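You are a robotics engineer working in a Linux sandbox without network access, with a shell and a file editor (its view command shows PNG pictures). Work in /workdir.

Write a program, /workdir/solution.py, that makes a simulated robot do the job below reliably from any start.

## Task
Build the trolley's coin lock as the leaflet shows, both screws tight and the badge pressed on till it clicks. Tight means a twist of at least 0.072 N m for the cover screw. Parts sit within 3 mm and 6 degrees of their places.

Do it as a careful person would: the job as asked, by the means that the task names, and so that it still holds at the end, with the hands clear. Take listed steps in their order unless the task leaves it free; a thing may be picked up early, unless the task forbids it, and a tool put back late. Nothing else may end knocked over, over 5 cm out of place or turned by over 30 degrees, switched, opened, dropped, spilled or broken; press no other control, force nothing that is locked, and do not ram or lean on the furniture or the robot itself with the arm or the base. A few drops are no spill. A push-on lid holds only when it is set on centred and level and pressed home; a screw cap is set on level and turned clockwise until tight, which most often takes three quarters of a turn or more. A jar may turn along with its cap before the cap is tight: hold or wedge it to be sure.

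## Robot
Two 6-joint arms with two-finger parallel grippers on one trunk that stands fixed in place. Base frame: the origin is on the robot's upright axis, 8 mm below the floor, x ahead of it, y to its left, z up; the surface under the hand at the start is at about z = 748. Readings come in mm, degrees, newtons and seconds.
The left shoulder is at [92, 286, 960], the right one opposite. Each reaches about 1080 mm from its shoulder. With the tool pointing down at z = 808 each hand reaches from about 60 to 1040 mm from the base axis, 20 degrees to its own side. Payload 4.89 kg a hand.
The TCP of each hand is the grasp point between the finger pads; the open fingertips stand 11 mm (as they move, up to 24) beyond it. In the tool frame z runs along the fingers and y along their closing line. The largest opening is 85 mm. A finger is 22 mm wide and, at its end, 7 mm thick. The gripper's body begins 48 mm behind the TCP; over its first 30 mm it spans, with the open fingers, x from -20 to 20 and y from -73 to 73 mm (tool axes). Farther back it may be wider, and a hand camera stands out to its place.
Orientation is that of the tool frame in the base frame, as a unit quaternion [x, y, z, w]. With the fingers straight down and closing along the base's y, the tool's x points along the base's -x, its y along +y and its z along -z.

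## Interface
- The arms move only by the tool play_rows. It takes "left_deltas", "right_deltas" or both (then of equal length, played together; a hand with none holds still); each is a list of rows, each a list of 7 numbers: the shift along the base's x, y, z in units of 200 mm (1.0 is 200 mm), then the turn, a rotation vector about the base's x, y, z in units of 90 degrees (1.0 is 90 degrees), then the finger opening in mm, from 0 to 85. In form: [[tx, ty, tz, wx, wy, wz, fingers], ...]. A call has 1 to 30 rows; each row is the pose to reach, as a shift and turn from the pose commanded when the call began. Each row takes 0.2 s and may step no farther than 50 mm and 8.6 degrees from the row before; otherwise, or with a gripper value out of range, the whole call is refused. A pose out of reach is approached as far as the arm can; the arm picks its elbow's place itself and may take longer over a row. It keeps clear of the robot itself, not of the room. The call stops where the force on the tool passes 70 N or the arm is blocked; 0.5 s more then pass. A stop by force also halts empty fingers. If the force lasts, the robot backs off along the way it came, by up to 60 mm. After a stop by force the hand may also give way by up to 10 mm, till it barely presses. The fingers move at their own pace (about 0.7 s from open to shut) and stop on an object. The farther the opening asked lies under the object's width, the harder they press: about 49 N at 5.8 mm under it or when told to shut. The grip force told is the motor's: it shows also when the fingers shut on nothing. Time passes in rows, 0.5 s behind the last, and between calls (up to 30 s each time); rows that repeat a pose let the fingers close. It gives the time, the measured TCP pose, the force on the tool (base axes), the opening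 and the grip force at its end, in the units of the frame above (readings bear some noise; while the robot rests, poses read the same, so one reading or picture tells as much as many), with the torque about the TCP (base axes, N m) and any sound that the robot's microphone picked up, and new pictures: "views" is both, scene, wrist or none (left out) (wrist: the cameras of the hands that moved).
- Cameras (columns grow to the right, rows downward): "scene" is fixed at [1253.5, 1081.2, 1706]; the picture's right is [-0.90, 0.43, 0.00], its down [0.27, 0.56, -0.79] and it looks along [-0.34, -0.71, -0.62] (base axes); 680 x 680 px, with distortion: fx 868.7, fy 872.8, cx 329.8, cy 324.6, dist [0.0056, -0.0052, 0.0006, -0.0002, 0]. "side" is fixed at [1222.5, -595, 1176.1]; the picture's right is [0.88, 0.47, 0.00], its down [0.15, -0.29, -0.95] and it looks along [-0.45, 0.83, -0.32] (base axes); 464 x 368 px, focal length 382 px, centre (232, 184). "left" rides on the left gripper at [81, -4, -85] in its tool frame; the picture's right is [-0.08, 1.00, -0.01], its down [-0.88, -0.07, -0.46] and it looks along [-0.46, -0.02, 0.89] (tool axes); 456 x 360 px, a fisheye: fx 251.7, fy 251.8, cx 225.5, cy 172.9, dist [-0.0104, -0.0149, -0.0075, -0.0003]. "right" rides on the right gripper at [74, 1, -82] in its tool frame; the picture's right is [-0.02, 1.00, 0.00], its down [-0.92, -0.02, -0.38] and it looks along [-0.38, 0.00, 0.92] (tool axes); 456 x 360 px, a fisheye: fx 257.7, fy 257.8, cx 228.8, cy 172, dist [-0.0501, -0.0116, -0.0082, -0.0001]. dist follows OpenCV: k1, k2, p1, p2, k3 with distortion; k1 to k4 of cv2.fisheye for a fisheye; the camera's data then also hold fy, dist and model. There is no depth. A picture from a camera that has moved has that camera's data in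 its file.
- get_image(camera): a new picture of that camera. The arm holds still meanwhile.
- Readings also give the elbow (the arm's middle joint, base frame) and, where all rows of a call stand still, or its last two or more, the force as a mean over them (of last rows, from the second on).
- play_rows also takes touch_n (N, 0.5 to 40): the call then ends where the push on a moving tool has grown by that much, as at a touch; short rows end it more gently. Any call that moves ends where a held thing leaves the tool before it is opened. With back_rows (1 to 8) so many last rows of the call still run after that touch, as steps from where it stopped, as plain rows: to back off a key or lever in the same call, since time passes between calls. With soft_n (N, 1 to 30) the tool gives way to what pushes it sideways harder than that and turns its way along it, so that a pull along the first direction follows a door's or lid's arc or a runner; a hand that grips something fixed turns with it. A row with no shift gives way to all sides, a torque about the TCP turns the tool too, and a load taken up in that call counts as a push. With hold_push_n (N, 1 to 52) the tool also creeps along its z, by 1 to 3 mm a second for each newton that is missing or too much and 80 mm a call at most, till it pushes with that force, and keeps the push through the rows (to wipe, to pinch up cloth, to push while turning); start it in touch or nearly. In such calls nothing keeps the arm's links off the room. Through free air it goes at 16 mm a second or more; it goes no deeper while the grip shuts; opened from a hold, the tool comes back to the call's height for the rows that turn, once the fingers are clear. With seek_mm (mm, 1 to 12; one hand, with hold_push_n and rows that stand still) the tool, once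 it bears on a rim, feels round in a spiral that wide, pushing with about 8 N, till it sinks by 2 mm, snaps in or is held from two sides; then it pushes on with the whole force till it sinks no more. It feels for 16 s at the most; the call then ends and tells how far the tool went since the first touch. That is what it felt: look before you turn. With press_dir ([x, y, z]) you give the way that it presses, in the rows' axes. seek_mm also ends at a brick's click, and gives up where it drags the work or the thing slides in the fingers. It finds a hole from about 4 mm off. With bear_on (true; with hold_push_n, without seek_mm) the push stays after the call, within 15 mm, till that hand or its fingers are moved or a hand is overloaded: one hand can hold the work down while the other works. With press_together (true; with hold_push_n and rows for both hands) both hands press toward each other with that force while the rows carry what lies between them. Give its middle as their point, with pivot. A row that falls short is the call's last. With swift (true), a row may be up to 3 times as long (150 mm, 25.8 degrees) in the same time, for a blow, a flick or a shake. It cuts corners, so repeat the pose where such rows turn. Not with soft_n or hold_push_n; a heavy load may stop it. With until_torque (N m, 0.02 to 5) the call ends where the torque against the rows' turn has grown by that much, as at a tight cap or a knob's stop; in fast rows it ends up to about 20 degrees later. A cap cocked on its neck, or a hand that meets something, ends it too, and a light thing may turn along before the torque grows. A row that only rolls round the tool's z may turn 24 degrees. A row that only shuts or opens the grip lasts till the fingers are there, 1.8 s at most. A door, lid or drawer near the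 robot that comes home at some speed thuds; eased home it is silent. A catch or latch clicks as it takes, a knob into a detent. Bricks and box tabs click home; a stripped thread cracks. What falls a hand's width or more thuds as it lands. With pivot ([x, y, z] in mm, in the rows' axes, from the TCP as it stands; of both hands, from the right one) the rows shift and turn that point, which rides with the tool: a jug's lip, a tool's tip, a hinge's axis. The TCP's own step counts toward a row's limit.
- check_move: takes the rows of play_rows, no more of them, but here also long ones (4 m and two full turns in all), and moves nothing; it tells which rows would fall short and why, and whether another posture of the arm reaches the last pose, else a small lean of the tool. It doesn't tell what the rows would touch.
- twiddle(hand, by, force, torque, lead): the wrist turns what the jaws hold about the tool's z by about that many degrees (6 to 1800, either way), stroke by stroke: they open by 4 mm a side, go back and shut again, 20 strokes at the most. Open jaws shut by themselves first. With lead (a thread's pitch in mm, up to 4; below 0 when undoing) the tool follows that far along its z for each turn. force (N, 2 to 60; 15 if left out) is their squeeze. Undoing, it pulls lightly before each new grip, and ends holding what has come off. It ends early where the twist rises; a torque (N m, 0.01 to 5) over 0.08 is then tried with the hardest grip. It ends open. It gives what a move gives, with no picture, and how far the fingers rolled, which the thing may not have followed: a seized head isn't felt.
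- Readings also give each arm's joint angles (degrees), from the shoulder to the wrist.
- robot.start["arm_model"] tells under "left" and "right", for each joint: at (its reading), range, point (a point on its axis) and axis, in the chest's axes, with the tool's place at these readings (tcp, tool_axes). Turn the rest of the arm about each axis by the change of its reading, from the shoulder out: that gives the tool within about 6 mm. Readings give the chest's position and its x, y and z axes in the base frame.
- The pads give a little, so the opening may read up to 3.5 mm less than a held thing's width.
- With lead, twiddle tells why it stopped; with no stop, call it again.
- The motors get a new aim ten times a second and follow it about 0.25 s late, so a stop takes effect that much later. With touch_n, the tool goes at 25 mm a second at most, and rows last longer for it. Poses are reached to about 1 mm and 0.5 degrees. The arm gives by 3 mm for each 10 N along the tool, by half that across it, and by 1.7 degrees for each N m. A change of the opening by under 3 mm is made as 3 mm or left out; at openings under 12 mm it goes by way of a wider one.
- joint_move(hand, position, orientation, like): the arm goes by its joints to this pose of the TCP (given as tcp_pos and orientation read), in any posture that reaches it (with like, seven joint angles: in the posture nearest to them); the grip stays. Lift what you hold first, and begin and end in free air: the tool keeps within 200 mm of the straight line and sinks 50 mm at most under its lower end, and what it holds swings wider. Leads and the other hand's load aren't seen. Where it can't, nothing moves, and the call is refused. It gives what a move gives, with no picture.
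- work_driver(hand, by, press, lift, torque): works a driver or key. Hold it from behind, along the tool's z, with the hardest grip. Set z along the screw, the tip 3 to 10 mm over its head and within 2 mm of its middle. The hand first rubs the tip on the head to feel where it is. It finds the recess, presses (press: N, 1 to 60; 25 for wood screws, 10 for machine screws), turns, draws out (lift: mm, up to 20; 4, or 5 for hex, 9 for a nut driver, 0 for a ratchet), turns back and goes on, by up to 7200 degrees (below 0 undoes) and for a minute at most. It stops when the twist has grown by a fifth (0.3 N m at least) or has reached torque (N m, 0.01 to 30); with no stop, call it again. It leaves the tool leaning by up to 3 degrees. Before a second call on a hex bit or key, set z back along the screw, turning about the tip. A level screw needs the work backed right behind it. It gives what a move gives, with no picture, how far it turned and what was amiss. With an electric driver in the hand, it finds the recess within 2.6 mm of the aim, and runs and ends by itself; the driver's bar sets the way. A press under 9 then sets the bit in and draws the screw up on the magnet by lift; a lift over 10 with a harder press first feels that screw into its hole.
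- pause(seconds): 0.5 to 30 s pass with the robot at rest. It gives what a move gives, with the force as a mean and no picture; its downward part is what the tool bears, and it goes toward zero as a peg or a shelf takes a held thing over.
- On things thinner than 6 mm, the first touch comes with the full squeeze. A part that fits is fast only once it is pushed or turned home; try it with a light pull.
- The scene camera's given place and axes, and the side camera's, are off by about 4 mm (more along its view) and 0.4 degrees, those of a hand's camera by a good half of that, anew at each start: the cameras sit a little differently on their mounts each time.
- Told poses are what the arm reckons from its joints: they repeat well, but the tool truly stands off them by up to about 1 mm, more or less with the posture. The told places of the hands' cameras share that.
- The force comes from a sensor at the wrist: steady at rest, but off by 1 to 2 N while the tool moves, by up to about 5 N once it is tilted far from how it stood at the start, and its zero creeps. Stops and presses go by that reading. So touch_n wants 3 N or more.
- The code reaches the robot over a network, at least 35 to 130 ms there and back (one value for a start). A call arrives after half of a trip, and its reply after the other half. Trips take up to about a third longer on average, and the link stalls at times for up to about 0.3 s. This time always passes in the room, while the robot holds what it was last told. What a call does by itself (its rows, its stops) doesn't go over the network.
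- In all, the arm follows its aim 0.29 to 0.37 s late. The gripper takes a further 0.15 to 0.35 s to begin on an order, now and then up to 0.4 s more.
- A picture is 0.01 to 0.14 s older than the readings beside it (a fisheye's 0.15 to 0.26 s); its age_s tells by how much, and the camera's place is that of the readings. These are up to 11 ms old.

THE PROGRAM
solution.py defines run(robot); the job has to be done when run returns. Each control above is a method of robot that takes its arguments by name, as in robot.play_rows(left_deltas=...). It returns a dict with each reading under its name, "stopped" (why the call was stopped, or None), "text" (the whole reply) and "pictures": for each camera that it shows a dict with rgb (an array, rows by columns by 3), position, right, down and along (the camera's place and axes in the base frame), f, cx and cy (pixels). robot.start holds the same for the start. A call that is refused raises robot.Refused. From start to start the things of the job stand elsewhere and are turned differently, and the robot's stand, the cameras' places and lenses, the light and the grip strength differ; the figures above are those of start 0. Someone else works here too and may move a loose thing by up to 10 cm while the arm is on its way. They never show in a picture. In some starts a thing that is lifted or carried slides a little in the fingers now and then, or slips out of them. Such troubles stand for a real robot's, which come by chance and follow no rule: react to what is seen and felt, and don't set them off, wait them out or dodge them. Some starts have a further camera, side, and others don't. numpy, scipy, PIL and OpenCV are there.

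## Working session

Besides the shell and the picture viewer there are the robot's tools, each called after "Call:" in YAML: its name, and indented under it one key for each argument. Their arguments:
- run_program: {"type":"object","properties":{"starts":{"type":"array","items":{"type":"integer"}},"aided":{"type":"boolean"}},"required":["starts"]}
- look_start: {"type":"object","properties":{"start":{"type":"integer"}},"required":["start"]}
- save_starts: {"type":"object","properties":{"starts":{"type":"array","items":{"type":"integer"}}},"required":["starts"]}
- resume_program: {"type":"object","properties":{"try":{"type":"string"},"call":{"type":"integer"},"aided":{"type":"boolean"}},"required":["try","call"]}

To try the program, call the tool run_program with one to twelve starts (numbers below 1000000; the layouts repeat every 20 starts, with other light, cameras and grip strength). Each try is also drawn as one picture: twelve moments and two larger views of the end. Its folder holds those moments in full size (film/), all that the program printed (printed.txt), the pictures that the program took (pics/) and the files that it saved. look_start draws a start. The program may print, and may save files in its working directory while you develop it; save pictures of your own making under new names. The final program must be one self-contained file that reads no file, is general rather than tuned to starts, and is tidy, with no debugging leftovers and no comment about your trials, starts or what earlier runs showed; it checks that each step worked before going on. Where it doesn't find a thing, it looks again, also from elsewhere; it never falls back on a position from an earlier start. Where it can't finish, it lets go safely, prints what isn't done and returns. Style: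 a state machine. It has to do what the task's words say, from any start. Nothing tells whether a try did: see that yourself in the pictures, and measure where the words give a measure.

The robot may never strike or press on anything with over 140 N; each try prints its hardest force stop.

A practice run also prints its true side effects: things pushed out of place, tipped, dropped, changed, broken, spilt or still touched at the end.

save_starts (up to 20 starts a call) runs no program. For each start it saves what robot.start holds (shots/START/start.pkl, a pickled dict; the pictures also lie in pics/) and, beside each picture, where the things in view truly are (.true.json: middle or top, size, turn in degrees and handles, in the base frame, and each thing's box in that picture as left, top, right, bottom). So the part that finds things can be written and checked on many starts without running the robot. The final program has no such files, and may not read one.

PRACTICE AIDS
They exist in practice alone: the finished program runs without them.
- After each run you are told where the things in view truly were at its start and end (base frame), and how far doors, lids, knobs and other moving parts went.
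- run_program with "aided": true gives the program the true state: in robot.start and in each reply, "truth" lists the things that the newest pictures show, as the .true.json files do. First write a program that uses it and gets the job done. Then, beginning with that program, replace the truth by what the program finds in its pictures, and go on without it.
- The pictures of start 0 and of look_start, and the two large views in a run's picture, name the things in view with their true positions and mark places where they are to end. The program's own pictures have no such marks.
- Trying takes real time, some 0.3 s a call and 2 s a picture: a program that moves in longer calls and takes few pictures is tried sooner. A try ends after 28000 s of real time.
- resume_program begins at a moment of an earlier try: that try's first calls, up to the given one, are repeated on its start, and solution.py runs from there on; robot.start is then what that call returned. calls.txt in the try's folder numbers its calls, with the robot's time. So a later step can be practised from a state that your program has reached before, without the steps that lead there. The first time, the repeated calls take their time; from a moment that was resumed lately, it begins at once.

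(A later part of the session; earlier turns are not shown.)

```bash
cd /workdir && cat src/d_view.py src/d_vsearch.py src/e_things.py src/f_room.py
```

```text
# ---------------------------------------------------------------------------
# Pictures, and fitting a shape's edges to them
# ---------------------------------------------------------------------------


class View:
    """One picture with its camera. blinds are the crates that may stand before the lens."""

    def __init__(self, picture, correction=np.eye(4), blinds=()):
        self.rgb = np.asarray(picture["rgb"], np.uint8)
        self.told = shift(*picture["position"])
        left, _, right = np.linalg.svd(np.array([picture[axis] for axis in ("right", "down", "along")], float).T)
        self.told[:3, :3] = left @ right
        self.pose = self.told @ correction
        self.focal = np.array([picture["f"], picture.get("fy", picture["f"])], float)
        self.centre = np.array([picture["cx"], picture["cy"]], float)
        self.fisheye = picture.get("model") == "fisheye"
        self.dist = np.r_[picture.get("dist", []), np.zeros(5)][:5]
        self.blinds = list(blinds)
        smooth = cv2.GaussianBlur(self.rgb.astype(np.float32), (0, 0), 0.5)
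        self.slopes = [cv2.Scharr(smooth, -1, *order) / 32 for order in ((1, 0), (0, 1))]

    @property
    def eye(self):
        return self.pose[:3, 3]

    def within(self, frame):
        """The same picture, with its camera given in another frame."""
        other = copy.copy(self)
        other.pose, other.blinds = inverse(frame) @ self.pose, [(into @ frame, half) for into, half in self.blinds]
        return other

    def project(self, points, pose=None):
        local = carry(inverse(self.pose if pose is None else pose), points)
        k = self.dist
        if self.fisheye:
            radius = np.maximum(np.hypot(local[..., 0], local[..., 1]), 1e-9)
            angle = np.minimum(np.arctan2(radius, local[..., 2]), 1.3)
            square = angle * angle
            bent = angle * (1 + square * (k[0] + square * (k[1] + square * (k[2] + square * k[3]))))
            return local[..., :2] * (bent / radius)[..., None] * self.focal + self.centre
        depth = np.maximum(local[..., 2], 1e-6)
        x, y = np.clip(local[..., 0] / depth, -1.2, 1.2), np.clip(local[..., 1] / depth, -1.2, 1.2)
        square = x * x + y * y
        gain = 1 + square * (k[0] + square * (k[1] + square * k[4]))
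        bent = [x * gain + 2 * k[2] * x * y + k[3] * (square + 2 * x * x),
                y * gain + 2 * k[3] * x * y + k[2] * (square + 2 * y * y)]
        return np.stack(bent, -1) * self.focal + self.centre

    def covers(self, pixels, margin=3):
        """Which pixels lie in the picture and, for a fisheye, in its lit circle."""
        size = np.array(self.rgb.shape[1::-1])
        inside = ((pixels > margin) & (pixels < size - 1 - margin)).all(-1)
        return inside & (norm(pixels - self.centre) < 0.51 * size[0] - margin) if self.fisheye else inside

    def sees(self, points, blinds=()):
        """Which points lie in the picture with nothing known in front of them."""
        seen = self.covers(self.project(points))
        for into, half in [*self.blinds, *blinds]:
            eye = carry(into, self.eye)
            rays = carry(into, points[seen]) - eye + 1e-9
            near, far = (-half - eye) / rays, (half - eye) / rays
            enter, leave = np.minimum(near, far).max(-1), np.maximum(near, far).min(-1)
            seen[seen] = np.maximum(enter, 0) >= np.minimum(leave, 1)
        return seen

    def colours(self, points):
        return sample(self.rgb, self.project(points)).astype(np.float32)


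def sample(image, pixels, way=cv2.INTER_LINEAR):
    flat = np.asarray(pixels, np.float32).reshape(-1, 2)
    rows = np.concatenate([flat, np.zeros((512 - len(flat) % 512, 2), np.float32)]).reshape(-1, 512, 2)
    values = cv2.remap(image, rows, None, way, borderMode=cv2.BORDER_REPLICATE)
    return values.reshape(-1, *image.shape[2:])[:len(flat)].reshape(*np.shape(pixels)[:-1], *image.shape[2:])


class EdgeMatch:
    """Where a picture shows an edge next to each visible edge point of a shape."""

    def __init__(self, view, shape, pose, reach, blinds=()):
        eye = carry(inverse(pose), view.eye)
        index = shape.seen_from(eye)
        self.index = index[view.sees(carry(pose, shape.points[index]), blinds)]
        self.view, self.points = view, shape.as_seen(self.index, eye)
        pixels = view.project(carry(pose, self.points))
        along = view.project(carry(pose, self.points + 0.1 * shape.tangents[self.index])) - pixels
        scale = view.focal[0] / norm(carry(pose, shape.middle) - view.eye)
        length = np.minimum(norm(along) / (0.1 * scale), 1.0)
        along = unit(along)
        self.normals = np.stack([-along[:, 1], along[:, 0]], 1)

        steps = np.arange(-reach - 0.5, reach + 0.6, 0.5)
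        line = pixels[:, None] + steps[:, None] * self.normals[:, None]
        patch = line[None] + np.array([-1.0, 0.0, 1.0])[:, None, None, None] * along[:, None]
        dx, dy = (sample(slope, patch, cv2.INTER_CUBIC).mean(0) for slope in view.slopes)
        across = norm(dx * self.normals[:, None, :1] + dy * self.normals[:, None, 1:])
        lengthwise = norm(dx * along[:, None, :1] + dy * along[:, None, 1:])
        inner = across[:, 1:-1]
        peaks = (inner >= across[:, :-2]) & (inner > across[:, 2:]) & (inner > 1.5 * lengthwise[:, 1:-1])
        appeal = peaks * inner / (inner + 12) * np.exp(-0.5 * (steps[1:-1] / (0.8 * reach)) ** 2)
        rows, best = np.arange(len(pixels)), appeal.argmax(1)
        before, top, after = (across[rows, best + k] for k in range(3))
        offset = steps[best + 1] + 0.25 * (before - after) / np.minimum(before - 2 * top + after, -1e-6)
        self.found = pixels + np.clip(offset, -reach - 1, reach + 1)[:, None] * self.normals
        self.strength = peaks[rows, best] * top**4 / (top**4 + 4.0**4)
        self.share = length * np.where(self._crowded(pixels, along), 0.25, 1.0)

    def _crowded(self, pixels, along):
        """Points whose edge blurs into a neighbouring parallel one."""
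        crowded = np.zeros(len(pixels), bool)
        a, b = cKDTree(pixels).query_pairs(3.2, output_type="ndarray").T
        apart = np.abs(((pixels[a] - pixels[b]) * self.normals[a]).sum(1))
        close = (np.abs((along[a] * along[b]).sum(1)) > 0.98) & (apart > 0.5) & (apart < 2.6)
        crowded[a[close]] = crowded[b[close]] = True
        return crowded

    def errors(self, pose, camera=None):
        return ((self.view.project(carry(pose, self.points), camera) - self.found) * self.normals).sum(1)


def settle(errors_at, values, spread, weights, scale):
    """Robust least squares on pixel errors, with the values held near zero by their spread."""
    errors = errors_at(values)
    slopes = np.stack([(errors_at(values + step) - errors) / 0.01 for step in 0.01 * np.eye(len(values))], 1)
    stiffness, change = 1 / np.square(spread), np.zeros(len(values))
    for _ in range(5):
        trust = weights / (1 + ((errors + slopes @ change) / scale) ** 2) ** 2
        change = -np.linalg.solve((slopes.T * trust) @ slopes + np.diag(stiffness),
                                  slopes.T @ (trust * errors) + stiffness * values)
    return values + change


def nudged(pose, values, centre=(0, 0, 0)):
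    """The pose shifted along, and turned about, the base's axes through a point of its own."""
    about = shift(*carry(pose, centre))
    return shift(*values[:3]) @ about @ turn(*values[3:6]) @ inverse(about) @ pose


def support_of(matches, errors):
    """The share of the expected edges that the pictures show where they should be."""
    share = np.concatenate([match.share for match in matches])
    strength = np.concatenate([match.strength for match in matches])
    return float((share * strength * np.exp(-0.5 * (errors / 0.8) ** 2)).sum() / (share.sum() + 2))


def fit(shape, guess, views, spread, reaches=(4, 3, 2, 1.5), blinds=(), pivot=None):
    """Moves a guessed pose onto the edges in the views. Returns the pose and its support (0 to 1).

    spread tells how freely it shifts along the base's axes and turns about them, through its pivot or middle.
    """
    values, pose_at = np.zeros(6), functools.partial(nudged, guess, centre=shape.middle if pivot is None else pivot)

    def errors_at(trial):
        pose = pose_at(trial)
        return np.concatenate([match.errors(pose) for match in matches])

    for reach in reaches:
        matches = [EdgeMatch(view, shape, pose_at(values), reach, blinds) for view in views]
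        weights = np.concatenate([match.share * match.strength for match in matches])
        values = settle(errors_at, values, np.asarray(spread, float), weights, 0.7 * reach)
    return pose_at(values), support_of(matches, errors_at(values))


def best_fit(shape, guesses, views, spread, blinds=(), pivot=None):
    """Fits from the most promising of several guesses."""
    rough = [fit(shape, guess, views, spread, (5, 3), blinds, pivot) for guess in guesses]
    return fit(shape, max(rough, key=lambda result: result[1])[0], views, spread, blinds=blinds, pivot=pivot)
# ---------------------------------------------------------------------------
# Searching pictures for a shape
# ---------------------------------------------------------------------------

ON_TABLE = (3, 3, 0.01, 0.01, 0.01, 5)
CUBE_RIM = np.concatenate([np.linspace(a, b, 10) for a, b in outline_edges(box(-1, 1, -1, 1), 1)])
CUBE_FACES = np.array([np.roll(CUBE_RIM * side, axis, 1) for axis in range(3) for side in (1, -1)])


def open_pixels(view, crates):
    """Which pixels of a view show neither its own gripper nor one of the crates."""
    mask = view.covers(np.indices(view.rgb.shape[1::-1]).T).astype(np.uint8, order="C")
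    for into, half in [*view.blinds, *crates]:
        for face in view.project(carry(inverse(into), CUBE_FACES * half)):
            cv2.fillPoly(mask, [np.round(face).astype(np.int32)], 0)
    return cv2.erode(mask, np.ones((3, 3)))


def nearest_views(views, points, crates=(), count=3):
    """The views that show most of the points, from closest by."""
    merits = [view.sees(points, crates).mean() ** 2 / norm(view.eye - points.mean(0)) for view in views]
    return [views[i] for i in np.argsort(merits)[::-1][:count] if merits[i] > 0.55 * max(merits)]


def tones(colours):
    """Colours as their tint, a point on the colour wheel, and the logarithm of their brightness."""
    brightness = colours.max(-1, keepdims=True) + 5.0
    return np.concatenate([colours @ [[1, 0], [-0.5, 0.866], [-0.5, -0.866]] / brightness, np.log(brightness)], -1)


def likeness(shape, pose, views, crates=()):
    """How well the colour at a pose goes with the shape's own, also where a gleam pales it, from 0 to 1."""
    points = carry(pose, shape.core)
    colours = np.concatenate([view.colours(points[view.sees(points, crates)]) for view in views] + [np.zeros((0, 3))])
    if not len(colours):
        return 0.0
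    miss = norm(tones(np.median(colours, 0))[:2] - np.outer(np.linspace(0.7, 1.1, 9), shape.tint)).min()
    return 1 / (1 + (miss / 0.23) ** 6)


class Sweep:
    """The level edges that some views show over a patch of the table, leaving out what the crates cover."""

    def __init__(self, views, middle, half, cell, crates=()):
        self.views, self.cell, self.crates, self.spectra = views, cell, crates, {}
        counts = [fft.next_fast_len(int(2 * h / cell)) for h in np.broadcast_to(half, 2)]
        self.grid = (np.moveaxis(np.indices(counts), 0, -1) - np.divide(counts, 2)) * cell + middle[:2]
        self.tensors = []
        for view in views:
            dx, dy = view.slopes
            tensor = np.stack([dx * dx, dx * dy, dy * dy], -1).sum(2)
            tensor /= tensor[..., :1] + tensor[..., 2:] + 50
            self.tensors.append(np.dstack([tensor, np.ones_like(dx[..., 0])]) * open_pixels(view, crates)[..., None])

    def spectrum(self, z):
        """The Fourier transform of the edges at a height, each given by twice the angle of its normal."""
        if z not in self.spectra:
            edges, weights = 0, 0.05
            for view, tensor in zip(self.views, self.tensors):
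                pixels = view.project(np.insert(self.grid, 2, z, -1)).astype(np.float32)
                (xu, yu), (xv, yv) = (np.moveaxis(slope, -1, 0) for slope in np.gradient(pixels, axis=(0, 1)))
                xx, xy, yy, shown = np.moveaxis(cv2.remap(tensor, pixels, None, cv2.INTER_LINEAR), -1, 0)
                x, y, weight = xu + 1j * xv, yu + 1j * yv, np.abs(xu * yv - xv * yu)
                doubled = xx * x * x + 2 * xy * x * y + yy * y * y
                edges, weights = edges + doubled * (weight * (xx + yy) / (np.abs(doubled) + 1e-6)), weights + weight * shown
            self.spectra[z] = fft.fft2(edges / weights)
        return self.spectra[z]

    def guesses(self, shape, rest, yaws, count):
        """Scored poses at which the shape's upper edges show; rest gives its height and the face that it lies on."""
        eyes = carry(inverse(rest), [(x, y, 5000) for x, y in [(20, 30), *disc(0, 0, 3000, 5)]])
        above, *around = [shape.seen_from(eye) for eye in eyes]
        index = np.union1d(above[shape.smooth[above]], functools.reduce(np.intersect1d, around))
        index = index[np.abs(shape.tangents[index] @ rest[2, :3]) < 0.3]
        rest = shift(*-carry(rest, shape.middle)[:2]) @ rest
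        points, tangents = carry(rest, shape.points[index]), shape.tangents[index] @ rest[:2, :3].T @ [1, 1j]
        heights = np.round(points[:, 2] / (2 * self.cell)) * 2 * self.cell
        best, best_yaw = np.zeros((2, *self.grid.shape[:2]))
        for yaw in np.arange(*yaws, min(12, 150 * self.cell / shape.radius)):
            cells, product = np.round(carry(turn(z=yaw), points)[:, :2] / self.cell).astype(int), 0
            for z in np.unique(heights):
                stamp = np.zeros(best.shape, np.complex64)
                np.add.at(stamp, tuple(cells[heights == z].T), -(tangents[heights == z] * 1j ** (yaw / 90)) ** 2)
                product = product + self.spectrum(z) * fft.fft2(stamp).conj()
            scores = fft.ifft2(product).real / len(points)
            best, best_yaw = np.maximum(best, scores), np.where(scores > best, yaw, best_yaw)
        peaks = sorted(zip(*np.nonzero((best == ndimage.maximum_filter(best, 7)) & (best > 0.1))), key=lambda at: -best[at])
        return [(level(*self.grid[at], 0, best_yaw[at]) @ rest, best[at]) for at in peaks[:count]]

    def find(self, shape, rest, yaws=(0, 360), spread=ON_TABLE, count=4):
        """Fitted poses of the shape with their merits (0 to 1), the best first."""
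        hopes, found = [], []
        for pose, score in self.guesses(shape, rest, yaws, 10 * count):
            views = nearest_views(self.views, carry(pose, shape.core), self.crates)
            hopes.append((score * likeness(shape, pose, views, self.crates), pose, views))
        for hope, pose, views in sorted(hopes, key=lambda entry: -entry[0])[:count]:
            if hope > 0.05:
                turned = [nudged(pose, (0, 0, 0, 0, 0, yaw), shape.middle) for yaw in np.arange(0, yaws[1] - yaws[0], 90)]
                pose, support = best_fit(shape, turned, views, spread, self.crates)
                if gaps_to(self.crates, carry(pose, shape.core)[None], 0)[0] > 0:
                    found.append((pose, support * likeness(shape, pose, views, self.crates)))
        return sorted(found, key=lambda entry: -entry[1])
# ---------------------------------------------------------------------------
# The things of the job. A part's frame is the one it has in the lock:
# x toward the drawer, z up, with the origin on its underside.
# ---------------------------------------------------------------------------

SIDES = (1, -1)
FLOOR_HEIGHT = 60.0
POCKET_DEPTH = 5.0


def rounded_square(half, radius):
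    angles = np.radians([90 * k + a for k in range(4) for a in np.linspace(1, 89, 5)])
    ring = np.stack([np.cos(angles), np.sin(angles)], 1)
    return np.sign(ring) * (half - radius) + radius * ring


HOUSING = Shape(
    [solid(oblong(0, 0, 124.8, 66.8), -12.8, 0)]
    + [solid(box(x0, x1, side * y, side * 33.4), 0, 3.5)
       for side in SIDES for x0, x1, y in ((-62.4, 62.4, 29.4), (-62.4, -58.4, 7), (58.4, 62.4, 17))]
    + [solid(disc(-2, side * 12.5, 4), 0, 14) for side in SIDES]
    + [hollow(oblong(17, side * 20, 5.1, 5.1), -9, 0) for side in SIDES]
    + [hollow(oblong(*pocket), -POCKET_DEPTH, 0) for pocket in (
        (-44, 0, 12.8, 16.8), (-12, 0, 36.8, 10.8), (33, 0, 36.8, 18.8), (-24, 21.2, 8.6, 8.6), (-24, -21.2, 8.6, 8.6))])
ANCHOR = Shape([solid(oblong(0, 0, 12, 16), 0, 15), solid(box(-19.7, -5, -3.75, 3.75), 6.5, 10),
                solid(disc(-24, 0, 12.7), 7.4, 9.4), hollow(disc(-24, 0, 8), 7.4, 9.4)],
               tint=(-0.14, 0.31), bevel=0.7, spacing=1)
SLIDE = Shape([solid(oblong(0, 0, 36, 10), 0, 15)], [(oblong(x, 0, 2, 7.7), 15) for x in (-8, 8)], bevel=1.2, spacing=1)
BUFFER = Shape([solid(disc(0, 0, 8), 0, 16)], tint=(0.42, 0.19), bevel=1.5, spacing=1)
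PAWL = Shape([solid(disc(0, 0, 12), 0, 10.4), solid([[0, -3.7], [0, 3.7], [-27, 3], [-30, 0], [-27, -3]], 0, 10.4),
              hollow(disc(0, 0, 4.6), 0, 10.4)], tint=(0.36, 0.39), bevel=0.3, spacing=1)
PLATE = Shape([solid(box(-30, -5.7, -15.4, 15.4), 0, 1.4), solid(oblong(0, 0, 11.4, 35.4), 0, 1.4),
               solid(box(-26, -2, -1, 1), 1.4, 9.5)] + [hollow(disc(0, side * 12.5, 5.6), 0, 1.4) for side in SIDES],
              spacing=1)
DRAWER = Shape([solid(oblong(0, 0, 36, 18), 0, 5), solid(box(-19.5, 41.1, -13.9, 13.9), 5, 14.6),
                hollow(disc(26.1, 0, 24.5, 36), 12.5, 14.6)], tint=(0.59, 0.04))
COVER = Shape([solid(oblong(0, 0, 116, 58), 0, 24), solid(oblong(-26, 0, 31.2, 41.3), 24, 27),
               hollow(oblong(-26, 0, 24.7, 34.6), 24, 27), hollow(box(50, 58, -15.7, 15.7), 0, 10.4)]
              + [hollow(disc(17, side * 20, 5.9), 0, 24) for side in SIDES], tint=(-0.33, -0.29))
SCREW = Shape([solid(disc(0, 0, 4.9), 1.5, 30), solid(disc(0, 0, 9), 30, 33)], bevel=0.7, spacing=1)
ARROW = np.array([[-8, -1.4], [0.4, -1.4], [0.4, -4.7], [8.6, 0], [0.4, 4.7], [0.4, 1.4], [-8, 1.4]]) + [0, 8.3]
BADGE = Shape([solid(oblong(0, 0, 24, 34), 0, 11)], [(disc(0, -5.8, 15.4), 11), (disc(0, -5.8, 11.5), 11), (ARROW, 11)],
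              tint=(0.35, 0.42), bevel=0.7, spacing=1)
STRIP = Shape([solid(box(-15, 15, -20, 63), 0, 17), solid(box(-15, 15, 63, 155), 0, 7.8)]
              + [hollow(oblong(0, y, size, size), 3, 17) for y, size in ((0, 5.5), (45, 5.5), (90, 9.4), (135, 9.4))])
CROSS = np.concatenate([np.array([[5.2, -1.3], [5.2, 1.3], [1.3, 1.3]]) @ turn(z=-90 * k)[:2, :2] for k in range(4)])
DRIVER = Shape([solid(rounded_square(20.4, 5), 116, 217.5), solid(disc(0, 0, 5), 4, 116)], [(CROSS, 220.7)],
               tint=(0.68, 0.03))
PAD = Shape([solid(np.r_[rounded_square(10.85, 4)[:10] - [0, 10.85], [[-10.85, -37], [10.85, -37]]], -3.25, 3.25)])
CARTON_TOPS = [Shape([solid(oblong(0, 0, length, width), -1, 0)], [(oblong(0, 0, length, 48), 0)], spacing=5, cell=2)
               for length in (188, 200, 212) for width in (143, 156)]
LEAFLET_SLOPE = turn(y=60)


def leaflet_shape(width):
    return Shape([solid(box(-0.707 * width, 0, -width / 2, width / 2), -1, 0)], spacing=6, cell=2)
# ---------------------------------------------------------------------------
# The gripper's bulk, the obstacles, and routes between them
# ---------------------------------------------------------------------------

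PAD_HALF_WIDTH = 11.0
WIDEST = 85.0
LINK_MARGIN = 7.0
REACH_MARGIN = 4.0


def fingertip(opening):
    """How far the fingertips stand beyond the TCP."""
    return math.sqrt(57.5**2 - (opening / 2 - 5.5) ** 2) - 33


def gripper_balls(opening, camera):
    """Rows of x, y, z and radius, in the tool's frame, that cover the gripper and its camera."""
    gap, tip = opening / 2, fingertip(opening)
    finger = [(x, gap + y, tip - 1, 1) for x in np.linspace(-10, 10, 6) for y in (1, 6.5)]
    finger += [(x, gap + 3.7, tip - back, 4.5) for x in (-7, 7) for back in (6, 12, 19, 27, 35)]
    finger += [(x, gap + 9, tip - back, 4.5) for x in (-4, 4) for back in (9, 17, 26, 35)]
    finger += [(x, y, z, 11) for x in (-6, 6) for y, z in np.linspace((gap + 19, tip - 49), (58 + gap / 10, -84), 5)]
    finger += [(x, gap + 8, tip - 46, 9) for x in (-11, 11)] + [(0, 24, -70, 26), (0, 30, -95, 28)]
    body = [(0, 0, -70, 26), (-43, 0, -95, 23), (-43, 0, -110, 23), (50, 0, -108, 20), (*(camera + [5, 0, -13]), 25)]
    return np.array(finger + [(x, -y, z, radius) for x, y, z, radius in finger] + body)


def crate(pose, low, high):
    """An obstacle: a box given by two corners in a pose's frame."""
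    low, high = np.asarray(low, float), np.asarray(high, float)
    return inverse(pose @ shift(*(low + high) / 2)), np.abs(high - low) / 2


def crates_for(shape, pose, margin=0.0):
    return [crate(pose, np.r_[outline.min(0), low] - margin, np.r_[outline.max(0), high] + margin)
            for outline, low, high, adds in shape.prisms if adds]


def gaps_to(crates, centres, radii, enough=40.0):
    """For each of N sets of balls, the smallest gap to any of the boxes."""
    gaps = np.full(len(centres), enough)
    middles = centres.mean(1)
    spans = (norm(centres - middles[:, None]) + radii).max(1)
    for into, half in crates:
        near = norm(np.maximum(np.abs(carry(into, middles)) - half, 0)) < spans + enough
        outside = np.abs(carry(into, centres[near])) - half
        distance = norm(np.maximum(outside, 0)) + np.minimum(outside.max(-1), 0)
        gaps[near] = np.minimum(gaps[near], (distance - radii).min(1))
    return gaps


def clearances(linkage, tools, balls, crates):
    """For each tool pose, the gap that the arm and the balls on its tool leave; below zero it is unfit."""
    tools = np.asarray(tools).reshape(-1, 4, 4)
    spare, _, centres, radii = linkage.solve(tools)
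    gaps = np.where(spare < REACH_MARGIN, spare - REACH_MARGIN - 100, 100.0)
    fit_so_far = gaps > 0
    gaps[fit_so_far] = gaps_to(crates, centres[fit_so_far], radii + LINK_MARGIN)
    fit_so_far = gaps > -30
    riders = np.einsum("nij,bj->nbi", tools[fit_so_far, :3, :3], balls[:, :3]) + tools[fit_so_far, None, :3, 3]
    gaps[fit_so_far] = np.minimum(gaps[fit_so_far], gaps_to(crates, riders, balls[:, 3]))
    for pose in linkage.shunned:
        gaps[norm((tools - pose)[:, :3, 3]) + 200 * norm((tools - pose)[:, :3, 2]) < 35] -= 50
    return gaps


STANCE_WEIGHTS = np.array([1, 1, 1, 1.7, 4, 4])


def find_route(linkage, start, goal, balls, crates):
    """Stances that lead from one tool pose to another clear of the crates, or None."""
    ends = np.array([linkage.stance(start), linkage.stance(goal)])
    end_gaps = clearances(linkage, [start, goal], balls, crates)
    nodes = [*ends]
    for end in ends:
        inward = unit(linkage.base[:2] - end[:2])
        for rise, back, yaw, lean in itertools.product((0, 30, 70, 130, 200, 300), (-50, 0, 35, 100, 220), ends[:, 3], (1, 0)):
            nodes.append(np.r_[end[:2] + back * inward, min(end[2] + rise, max(end[2], 1180)), yaw, lean * end[4:]])
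    nodes = np.r_[ends, np.unique(np.round(nodes[2:]), axis=0)]
    node_gaps = np.r_[np.inf, np.inf, clearances(linkage, tool_poses(nodes[2:]), balls, crates)]
    lengths = norm((nodes[:, None] - nodes) * STANCE_WEIGHTS)

    @functools.cache
    def passable(a, b, margin):
        stances = np.linspace(nodes[a], nodes[b], 2 + int(lengths[a, b] / 10))
        to_ends = norm((stances[:, None] - ends) * STANCE_WEIGHTS)
        needed = np.minimum(margin, (end_gaps - 1.5 + 0.15 * np.maximum(to_ends - 30, 0)).min(1))
        return all((clearances(linkage, tool_poses(stances[pick]), balls, crates) >= needed[pick]).all()
                   for pick in (slice(1, None, 4), slice(None)))

    for margin in (15, 6, 0):
        free = node_gaps >= margin
        costs = (lengths + 60) * np.outer(free, free)
        for _ in range(400):
            before = dijkstra(costs, indices=1, return_predecessors=True)[1]
            if before[0] < 0:
                break
            route = [0]
            while route[-1] != 1:
                route.append(before[route[-1]])
            shut = next((leg for leg in zip(route, route[1:]) if not passable(*leg, margin)), None)
            if shut is None:
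                return nodes[route]
            costs[shut] = costs[shut[::-1]] = 0
            tolls = 12.0 * np.isin(np.arange(len(nodes)), shut)
            costs += (tolls + tolls[:, None]) * (costs > 0)
    return None


def find_viewpoint(linkage, camera, target, distance, like, balls, crates):
    """A tool pose, oriented about like another, from which the camera looks down on a point; or None."""
    out, liked = unit(target[:2] - linkage.base[:2]), linkage.stance(like)
    heading = math.degrees(math.atan2(out[1], out[0]))
    stances = np.array([liked] + [(0, 0, 0, heading + yaw, lean * out[1], -lean * out[0])
                                  for yaw in range(-170, 171, 17) for lean in (-12, 0, 10, 20, 30, 40)])
    turns, found = tool_poses(stances)[:, :3, :3], []
    for angle, stretch in itertools.product((5, 20, 35), (1, 1.25, 1.6)):
        ray, tools = turn(y=-angle)[:3, 2], tool_poses(stances)
        tools[:, :3, 3] = target - turns @ (camera + ray * distance * stretch)
        gaps = clearances(linkage, tools, balls, crates)
        costs = (np.degrees(np.arccos(np.clip(-turns[:, 2] @ ray, -1, 1))) + 60 * (stretch - 1) + np.maximum(0, 10 - gaps)
                 + 0.3 * np.abs(stances[:, 3] - liked[3]) + 0.6 * norm(stances[:, 4:] - liked[4:]))
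        found += list(zip(costs[gaps > 2], tools[gaps > 2]))
    return min(found, key=lambda entry: entry[0], default=(0, None))[1]
```

```bash
cd /workdir && cat src/g_arm.py src/h_parts.py src/i_grasps.py
```

```text
# ---------------------------------------------------------------------------
# Driving one arm
# ---------------------------------------------------------------------------

ROWS_PER_CALL = 30
ROW_STEP = 42.0
ROW_TURN = 8.0


class Trouble(Exception):
    """A step didn't work out."""


class Slipped(Trouble):
    """The held thing has left the fingers."""


def gripper_crates(opening):
    """Boxes, as corners in the tool's frame, of what the hand's camera sees of its own gripper."""
    gap, tip = opening / 2, fingertip(opening)
    finger = [((-11.7, gap - 0.3, tip - 39), (11.7, gap + 8.5, tip + 0.8)),
              ((-9, gap, tip - 39), (9, gap + 15, tip - 3)),
              ((-21, gap - 3, -75), (21, gap + 33, tip - 36)), ((-21, 0, -110), (21, 76, -46))]
    return [(np.multiply(low, (1, side, 1)), np.multiply(high, (1, side, 1))) for low, high in finger for side in SIDES]


def camera_shift(views):
    """How far a hand's camera sits off its told place, judged by the finger pads, and the support for that."""
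    of_pad = [view.within(view.tool @ shift(0, side * (view.width / 2 + 3.55), fingertip(view.width)) @ turn(x=90))
              for view in views for side in SIDES]
    for view in of_pad:
        view.blinds = []
    guesses = [shift(*offset) for offset in itertools.product((-3, 0, 3), repeat=3)]
    pose, support = best_fit(PAD, guesses, of_pad, (4, 4, 4, 0.01, 0.01, 0.01))
    return shift(*-pose[:3, 3] @ of_pad[0].pose[:3, :3]), support


def camera_turn(shape, guess, views):
    """How a hand's camera has to be turned about its TCP for all its views to agree on a thing's pose."""
    pivot, values = (inverse(views[0].pose) @ views[0].tool)[:3, 3], np.zeros(9)

    def turn_at(trial):
        return nudged(np.eye(4), [0, 0, 0, *trial[6:]], pivot)

    def seen_at(view, trial):
        return view.pose @ inverse(view.pose @ turn_at(trial)) @ nudged(guess, trial)

    def errors_at(trial):
        return np.concatenate([match.errors(seen_at(match.view, trial)) for match in matches])

    for reach in (4, 3, 2, 1.5, 1.5):
        matches = [EdgeMatch(view, shape, seen_at(view, values), reach) for view in views]
        weights = np.concatenate([match.share * match.strength for match in matches])
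        values = settle(errors_at, values, np.array([4, 4, 4, 0.01, 0.01, 2, 0.1, 0.1, 0.1]), weights, 0.7 * reach)
    return turn_at(values)


def poses_along(stances, step):
    """The tool poses, one for each row, that lead through the stances in straight legs and come to rest at each."""
    poses = []
    for start, end in zip(stances, stances[1:]):
        way = end - start
        count = 1 + int(1.5 * max(norm(way[:3]) / step, (abs(way[3]) + norm(way[4:])) / ROW_TURN))
        parts = np.r_[np.arange(1, count + 1) / count, 1]
        poses += list(tool_poses(start + np.outer(parts**2 * (3 - 2 * parts), way)))
    return poses


class Arm:
    """One arm with its gripper and camera. readings is shared by both arms and holds the newest reply."""

    def __init__(self, robot, hand, readings):
        self.robot, self.hand, self.readings = robot, hand, readings
        self.linkage = Linkage(readings["arm_model"][hand], np.array(readings["chest position"], float))
        self.aim, self.opening = self.tool, WIDEST
        self.mount = inverse(self.tool) @ View(self.picture()).told
        self.side = np.sign(self.linkage.base[1])
        self.correction, self.sounds = np.eye(4), ""

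    def reading(self, name):
        return np.array(self.readings[f"{self.hand}_{name}"], float)

    @property
    def tool(self):
        pose = shift(*self.reading("tcp_pos"))
        pose[:3, :3] = Rotation.from_quat(self.reading("orientation")).as_matrix()
        return pose

    @property
    def width(self):
        return float(np.clip(self.reading("grip_width"), 0, WIDEST))

    def balls(self, opening=None):
        return gripper_balls(self.width if opening is None else opening, self.mount[:3, 3])

    def call(self, control, **arguments):
        """Runs a control of the robot. Returns why it stopped, or an empty text."""
        reply = getattr(self.robot, control)(**arguments)
        self.readings.update(reply)
        self.sounds += str(reply.get("heard") or "")
        stopped = reply["stopped"] or ""
        if "left the tool" in stopped:
            self.aim = self.tool
            raise Slipped(f"what the {self.hand} hand held slipped out")
        return stopped

    def play(self, poses, **options):
        """Plays tool poses as rows. Returns why the arm fell short of the last one, or an empty text."""
        if norm(self.aim[:3, 3] - self.tool[:3, 3]) > 6:
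            self.aim = self.tool
        for first in range(0, len(poses), ROWS_PER_CALL):
            chunk, back = poses[first:first + ROWS_PER_CALL], inverse(self.aim)
            rows = [np.r_[(pose[:3, 3] - self.aim[:3, 3]) / 200, rotation_of(pose @ back) / 90, self.opening].tolist()
                    for pose in chunk]
            stopped = self.call("play_rows", **{f"{self.hand}_deltas": rows}, **options)
            cramped = "out of reach" in self.readings["text"]
            self.aim = self.tool if stopped or cramped or "hold_push_n" in options else chunk[-1]
            if stopped or cramped and norm(self.aim[:3, 3] - chunk[-1][:3, 3]) > 4:
                return stopped or "out of reach"
        return ""

    def rest(self, rows=2, **options):
        return self.play([self.aim] * rows, **options)

    def grip(self, opening):
        self.opening = float(np.clip(opening, 0, WIDEST))
        self.rest(3)

    def ease(self):
        """Takes off a push that is left on the tool."""
        if norm(self.reading("force")) > 6:
            self.rest(8, hold_push_n=3, soft_n=2)

    def follow(self, stances, step=ROW_STEP):
        """Goes through the stances. Where it meets something, it backs off the way it came."""
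        poses = poses_along(stances, step)
        short = self.play(poses + poses[-1:])
        if short:
            self.linkage.shunned.append(self.tool)
            reached = np.argmin([norm((pose - self.tool)[:3] @ [100, 0, 100, 1]) for pose in poses])
            self.play(poses_along([self.linkage.stance(pose) for pose in (self.tool, poses[max(reached - 4, 0)])], 12))
            raise Trouble(f"the {self.hand} arm was stopped ({short})")
        miss = inverse(self.aim) @ self.tool
        if norm(miss[:3, 3]) > 1.4 or norm(rotation_of(miss)) > 1:
            wanted, self.aim = self.aim, self.tool
            self.play([wanted] * 3)

    def move(self, pose, step=ROW_STEP):
        self.follow([self.linkage.stance(self.aim), self.linkage.stance(pose)], step)

    def feel(self, pose, force=4.0, step=1.5):
        """Creeps straight toward the place of a pose. Tells whether the tool met something on the way."""
        start, way = self.aim, pose[:3, 3] - self.aim[:3, 3]
        count = 1 + int(norm(way) / step)
        stopped = self.play([shift(*way * k / count) @ start for k in range(1, count + 1)], touch_n=force)
        if "row's line" in stopped:
            self.aim = shift(*unit(way) * (unit(way) @ (self.tool - start)[:3, 3])) @ start
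        return bool(stopped)

    def picture(self):
        return self.robot.get_image(camera=self.hand)["pictures"][self.hand]

    def correct(self, correction, views):
        """Takes up a correction of the camera's place, also for views already taken."""
        self.correction = correction
        for view in views:
            view.pose = view.told @ correction

    def look(self):
        view = View(self.picture(), self.correction, [crate(self.tool, *ends) for ends in gripper_crates(self.width)])
        view.tool, view.width = self.tool, self.width
        return view
# ---------------------------------------------------------------------------
# The kinds of part, how the fingers may hold them, and the leaflet's steps
# ---------------------------------------------------------------------------

STANDING = np.eye(4)
LOWEST_TIPS = 0.7
LENGTHWISE, ACROSS, ENDWISE = (1, 0, 0), (0, 1, 0), (0, 0, 1)
UNSEEN = math.inf


@dataclass(frozen=True)
class Hold:
    """A patch of a part for the pads. They close along line, and reach down to the height tips while it stands."""

    point: tuple
    line: tuple
    width: float
    tips: float = 2.5
    cost: float = 0.0
    squeeze: float = 7.0
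    most_lean: float = 90.0

    def closing(self, pose):
        """The direction in which the pads close, for a pose of the part."""
        return pose[:3, :3] @ self.line

    def suits(self, rest, lean):
        return abs(self.closing(rest)[2]) < 0.2 and abs(lean) <= self.most_lean

    def grasp(self, flip, lean, rest=STANDING):
        """The tool's pose in the part's frame, leant about the closing line; rest is how the part lies."""
        point, (x, y, _) = carry(rest, self.point), self.closing(rest)
        depth, angle = point[2] - (LOWEST_TIPS if tilt_of(rest) else self.tips), math.radians(abs(lean))
        inset = min(PAD_HALF_WIDTH, 0.4 * depth / max(math.sin(angle), 1e-6))
        behind = min((depth - inset * math.sin(angle)) / math.cos(angle), 22)
        on_pad = shift(math.copysign(PAD_HALF_WIDTH - inset, -lean), 0, fingertip(self.width) - behind)
        return inverse(rest) @ level(*point, math.degrees(math.atan2(-x, y)) + flip) @ turn(y=lean) @ DOWN @ inverse(on_pad)


@dataclass(eq=False)
class Kind:
    """A kind of part.

    holds serve to seat it, other_holds only to shift it or set it upright. It looks the same turned by any of
    its turns, and may come to lie with any of ups pointing up. It enters its seat at the height entry, which
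    for a threaded one is a pin or a narrow hole. It may stand askew by sway degrees. Seen in the fingers, a
    change of its pose counts only where it passes the blur given for that shift or turn.
    """

    name: str
    shape: Shape
    holds: list
    other_holds: list = field(default_factory=list)
    turns: tuple = (0,)
    ups: tuple = ()
    entry: float = POCKET_DEPTH
    threaded: bool = False
    sway: float = 0.01
    blur: tuple = (2, 2, 1.8, 6, 6, 3)

    def rests(self):
        return [STANDING, *map(self.shape.resting, self.ups)]


ANY_WAY = tuple(range(0, 180, 15))
FRONT, BACK, LEFT, RIGHT, UNDERSIDE = (1, 0, 0), (-1, 0, 0), (0, 1, 0), (0, -1, 0), (0, 0, -1)
CHAIN_ANCHOR = Kind(
    "chain anchor", ANCHOR, [Hold((0, 0, 11.5), ACROSS, 16, 6.5)],
    [Hold((0, 0, 9), ACROSS, 16), Hold((-12, 0, 8.4), LENGTHWISE, 36, cost=15), Hold((-24, 0, 8.4), ACROSS, 12.7, cost=40),
     Hold((0, 0, 7.5), ENDWISE, 15)], ups=(LEFT, RIGHT, BACK, UNDERSIDE))
LOCKING_SLIDE = Kind(
    "locking slide", SLIDE, [Hold((-7, 0, 11.5), ACROSS, 10, 6.5)],
    [*[Hold((x, 0, 9), ACROSS, 10, cost=abs(x) / 2) for x in (-12, 0, 12)], Hold((0, 0, 9), LENGTHWISE, 36),
     Hold((0, 0, 7.5), ENDWISE, 15)], (0, 180), (LEFT,))
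PAWL_BUFFER = Kind(
    "pawl buffer", BUFFER, [Hold((0, 0, 13.5), ACROSS, 8, 10)], [Hold((0, 0, 8), ENDWISE, 16)], ANY_WAY, (FRONT,),
    blur=(2, 2, 2.5, 6, 11, UNSEEN))
LOCK_PAWL = Kind(
    "pawl", PAWL, [Hold((-12, side * 7.5, 8), LENGTHWISE, 36, 4, squeeze=3, most_lean=6) for side in SIDES],
    [Hold((-12, 0, 6.5), LENGTHWISE, 36, squeeze=3), Hold((0, 0, 6.5), ACROSS, 12), Hold((-18, 0, 6.5), ACROSS, 7),
     *[Hold((x, 0, 5.2), ENDWISE, 10.4) for x in (0, -18)]],
    ups=((0.11, 1, 0), (0.11, -1, 0)), entry=16, threaded=True, blur=(2, 2, 1.8, 6, 6, 1.5))
GUIDE_PLATE = Kind(
    "guide plate", PLATE, [Hold((-15, 0, 7), ACROSS, 2, 3.4)], ups=((0, 0.47, -0.88), (0, -0.47, -0.88)), entry=6)
COIN_DRAWER = Kind(
    "coin drawer", DRAWER, [Hold((5, 0, 11.5), ACROSS, 28, 6.5)],
    [*[Hold((x, 0, 10), ACROSS, 28, cost=abs(x - 8) / 2) for x in (-8, 10, 28)], Hold((10.8, 0, 10), LENGTHWISE, 61),
     Hold((5, 0, 7.3), ENDWISE, 14.6)], ups=(LEFT, RIGHT, UNDERSIDE))
LOCK_COVER = Kind(
    "lock cover", COVER, [Hold((x, 0, 17), ACROSS, 58, 6, abs(x) / 3) for x in (0, -15, 15, -30, 30, 42)],
    [Hold((x, 0, 15), ACROSS, 58, 3, abs(x) / 3) for x in (-42, 42)], ups=(UNDERSIDE,), entry=20)
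COVER_SCREW = Kind(
    "cover screw", SCREW, [Hold((0, 0, 31.5), ACROSS, 8.7, 26.5)], [Hold((0, 0, 16.5), ENDWISE, 33, squeeze=4)],
    ANY_WAY, ((1, 0, 0.08),), entry=24.5, threaded=True, sway=3, blur=(2, 2, UNSEEN, 2, 3, UNSEEN))
COIN_BADGE = Kind(
    "coin badge", BADGE, [Hold((0, 0, 8.5), ACROSS, 34, 5), Hold((0, 0, 8.5), LENGTHWISE, 24, 5)],
    [Hold((0, 0, 7), ACROSS, 34), Hold((0, 0, 7), LENGTHWISE, 24), Hold((0, 0, 5.5), ENDWISE, 11)],
    ups=(FRONT, BACK, UNDERSIDE))
SCREWDRIVER = Kind(
    "screwdriver", DRIVER, [Hold((0, 0, 185), ACROSS, 45, 163, squeeze=45)], turns=(0, 180),
    entry=64, threaded=True, sway=1, blur=(0, 0, 0, 0, 0, UNSEEN))

SCREW_HEAD = (0, 0, 33)
STEPS = [(CHAIN_ANCHOR, shift(-44, 0, -POCKET_DEPTH)), (LOCKING_SLIDE, shift(-12, 0, -POCKET_DEPTH)),
         *[(PAWL_BUFFER, shift(-24, side * 21.2, -POCKET_DEPTH)) for side in SIDES],
         *[(LOCK_PAWL, shift(-2, side * 12.5, 0)) for side in SIDES],
         (GUIDE_PLATE, shift(-2, 0, 10.4)), (COIN_DRAWER, shift(33, 0, -POCKET_DEPTH)), (LOCK_COVER, shift()),
         *[(COVER_SCREW, shift(17, side * 20, -0.5)) for side in SIDES], (COIN_BADGE, shift(-26, 0, 24))]
# ---------------------------------------------------------------------------
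# Choosing an arm and a grasp
# ---------------------------------------------------------------------------

HOVER = 42.0
PICK_PLAY = 12.0
RELEASE_PLAY = 5.0
LEAST_OPENING = 13.0
DRIVER_LIFT = 80.0
DRIVER_HOVER = 18.0
WIDE_LEANS = range(-66, 67, 6)


@dataclass(eq=False)
class Way:
    """A way to take a part from start to goal, which may be its seat. grasp is the tool's pose in the part's frame."""

    cost: float
    arm: Arm
    hold: Hold
    grasp: np.ndarray
    opening: float
    start: np.ndarray = None
    goal: np.ndarray = None
    seats: bool = False


def strains(arm, tools, opening, crates, hover=HOVER):
    """How awkward it is to work at each tool pose and to hover over it; infinite where it can't be done."""
    tools = np.asarray(tools).reshape(-1, 4, 4)
    balls = arm.balls(max(opening, LEAST_OPENING))
    costs = 0.7 * np.maximum(0, 20 - arm.linkage.solve(tools)[0])
    for rise in (0, hover, hover / 3):
        open_yet = np.flatnonzero(costs < np.inf)
        costs[open_yet[clearances(arm.linkage, shift(z=rise) @ tools[open_yet], balls, crates) < 0.4]] = np.inf
    open_yet = costs < np.inf
    costs[open_yet] += np.maximum(0, 12 - clearances(arm.linkage, tools[open_yet], balls[balls[:, 3] > 5], crates))
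    return costs


def best_first(ways):
    return sorted((way for way in ways if way.cost < np.inf), key=lambda way: way.cost)


def placings(arms, holds, rest, leans, goals, crates):
    """For each grasp of a part that lies in some rest, the best of some goals (poses with costs) to hold it at."""
    ways, (poses, extras) = [], map(np.array, zip(*goals))
    for arm, hold, flip, lean in itertools.product(arms, holds, (0, 180), leans):
        grasp = hold.grasp(flip, lean, rest)
        lean_at_goal = norm(lean_of(poses[0] @ grasp))
        if hold.suits(rest, lean) and hold.suits(poses[0], 0) and lean_at_goal < max(leans) + 1:
            costs = extras + strains(arm, poses @ grasp, hold.width + RELEASE_PLAY, crates)
            cost = costs.min() + hold.cost + lean_at_goal
            ways.append(Way(cost, arm, hold, grasp, hold.width + PICK_PLAY, goal=poses[costs.argmin()]))
    return best_first(ways)


def pickings(ways, starts, crates):
    """Those of the ways that can take the part up, for each pose in starts."""
    found, groups = [], {}
    for way in ways:
        groups.setdefault((way.arm, way.opening), []).append(way)
    for (arm, opening), group in groups.items():
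        pairs = list(itertools.product(group, starts))
        costs = strains(arm, [start @ way.grasp for way, start in pairs], opening, crates)
        found += [replace(way, cost=way.cost + cost, start=start) for (way, start), cost in zip(pairs, costs)]
    return best_first(found)


class Planner:
    """Finds ways to bring one part to its seat, if need be by way of other spots of the table."""

    def __init__(self, arms, bench, part):
        self.arms, self.bench, self.part, self.kind = arms, bench, part, part.kind
        self.pose, self.rest, self.crates = part.levelled, part.rest, bench.obstacles(part)
        self.starts = [self.pose] if part.tipped else [self.pose @ turn(z=angle) for angle in part.kind.turns]

    def effort(self, seat):
        """The cost of seating the part straight from where it is."""
        ways = pickings(self.seatings(seat), self.starts, self.crates)
        return (ways[0].cost if ways else 1000) + 1000 * (not self.part.known)

    def best_way(self, seat, bearable):
        """The next thing to do with the part, as far from the leaflet as can be; or None."""
        for self.bench.closer in (0, 4, 8, 12):
            self.crates = self.bench.obstacles(self.part)
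            way = self.next_way(seat, bearable)
            if way:
                return way
        return None

    def next_way(self, seat, bearable):
        """A way to seat the part or to set it upright, or to shift it first where the cost of that isn't bearable."""
        if not self.part.tipped:
            ways = self.seatings(seat)
        else:
            ways, bearable = self.droppings(seat) if self.kind is COVER_SCREW else self.rightings(), bearable + 90
        direct = next(iter(pickings(ways, self.starts, self.crates)), None)
        if ways and (direct is None or direct.cost > bearable):
            return self.shifting(ways) or direct
        return direct

    def seatings(self, seat):
        goals = [(seat @ turn(z=angle), 0) for angle in self.kind.turns]
        ways = placings(self.arms, self.kind.holds, self.rest, range(-15, 16, 3), goals, self.crates)
        return [replace(way, seats=True) for way in ways]

    def droppings(self, seat):
        """The ways to bring a lying screw into its hole, as deep as the fingers allow."""
        goals = [(seat @ level(0, 0, z, angle), 3 * z) for z in range(0, 17, 4) for angle in range(0, 360, 15)]
        ways = placings(self.arms, self.kind.holds, self.rest, WIDE_LEANS, goals, self.crates)
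        return [replace(way, seats=True) for way in ways]

    def rightings(self):
        """The ways to roll a part on toward standing upright."""
        for rest in self.kind.rests:
            if tilt_of(rest) < tilt_of(self.rest) - 45 and tilt_of(rest @ inverse(self.rest)) < 110:
                pose = shift(*(self.part.middle - carry(rest, self.kind.shape.middle))[:2], self.bench.table) @ rest
                goals = self.free_spots(pose, around(50, 100, 160), range(0, 360, 45))
                holds = self.kind.holds + self.kind.other_holds
                ways = goals and placings(self.arms, holds, self.rest, WIDE_LEANS, goals, self.crates)
                if ways:
                    return ways
        return []

    def free_spots(self, pose, offsets, angles):
        """Poses on the table to which the part may be shifted and turned, with their costs."""
        sink = self.bench.table - carry(pose, self.kind.shape.corners)[:, 2].min()
        moves = [(x, y, sink, 0, 0, angle) for x, y in offsets for angle in angles]
        goals = [(nudged(pose, move, self.kind.shape.middle), 0.06 * norm(move)) for move in moves]
        return list(itertools.compress(goals, self.bench.are_free(self.part, [goal for goal, _ in goals])))

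    def liftings(self):
        """All ways to take the part up, also leant far, or askew so that the closing fingers turn it."""
        found = []
        for hold, skew in itertools.product(self.kind.holds + self.kind.other_holds, range(-42, 43, 6)):
            slant = math.radians(abs(skew))
            opening = hold.width / math.cos(slant) + 2.5 * PAD_HALF_WIDTH * math.tan(slant) + PICK_PLAY
            if opening <= WIDEST:
                cost = hold.cost + 2 * hold.tips + abs(skew) + 0.03 * skew**2
                ways = [Way(cost + abs(lean), arm, hold, hold.grasp(flip, lean, self.rest), opening)
                        for arm in self.arms for flip in (0, 180) for lean in WIDE_LEANS if hold.suits(self.rest, lean)]
                found += pickings(ways, [nudged(self.pose, (0, 0, 0, 0, 0, skew), hold.point)], self.crates)
        return best_first(found)

    def set_downs(self, way):
        """The ways to put the part, once it is taken in some way, down on the table."""
        goals = self.free_spots(way.start, around(35, 65, 100, 140, 190, 250), (0, 20, -20, 45, -45, 90, -90, 180))
        costs = strains(way.arm, [goal @ way.grasp for goal, _ in goals], way.opening, self.crates)
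        return best_first(replace(way, cost=way.cost + cost + strain, goal=goal, seats=False)
                          for (goal, cost), strain in zip(goals, costs))

    def shifting(self, next_ways):
        """A way to move the part to a spot from which one of the next ways is easier, or None."""
        groups, found = {}, []
        for way in next_ways:
            groups.setdefault((way.arm, *np.round(way.grasp[:3, 1])), []).append(way)
        favourites = [way for ways in groups.values() for way in ways[:3]]
        for lifting in self.liftings()[:8]:
            ways = self.set_downs(lifting)
            onward = {id(way.start): way.cost for way in reversed(pickings(favourites, [way.goal for way in ways], self.crates))}
            for way in ways:
                way.cost += onward.get(id(way.goal), 150 + 0.3 * norm((way.goal - self.bench.housing)[:3, 3]))
            found += ways
            if onward:
                break
        return min(found, key=lambda way: way.cost, default=None)


def driver_over(arm, grasp, point, crates):
    """The strain and the pose for holding the screwdriver with its tip at a point, as upright as the arm can."""
    x, y = unit(point[:2] - arm.linkage.base[:2])
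    choices = list(itertools.product(range(-90, 91, 10), range(9)))
    poses = np.array([shift(*point) @ turn(lean * y, -lean * x) @ turn(z=yaw) for yaw, lean in choices])
    costs = strains(arm, poses @ grasp, SCREWDRIVER.holds[0].width, crates, DRIVER_HOVER) + np.abs(choices) @ [0.03, 6]
    return costs.min(), poses[costs.argmin()]


def driver_pickings(arms, pose, heads, crates):
    """The ways to take the screwdriver from its block so that it can be set on all the screws' heads."""
    ways, hold = [], SCREWDRIVER.holds[0]
    for arm, flip in itertools.product(arms, (0, 180)):
        way = Way(0, arm, hold, hold.grasp(flip, 0), hold.width + 2 * PICK_PLAY, pose)
        way.cost += strains(arm, pose @ way.grasp, way.opening, crates, DRIVER_LIFT)[0]
        way.cost += max(driver_over(arm, way.grasp, head, crates)[0] for head in heads) + flip / 20
        ways.append(way)
    return best_first(ways)
```

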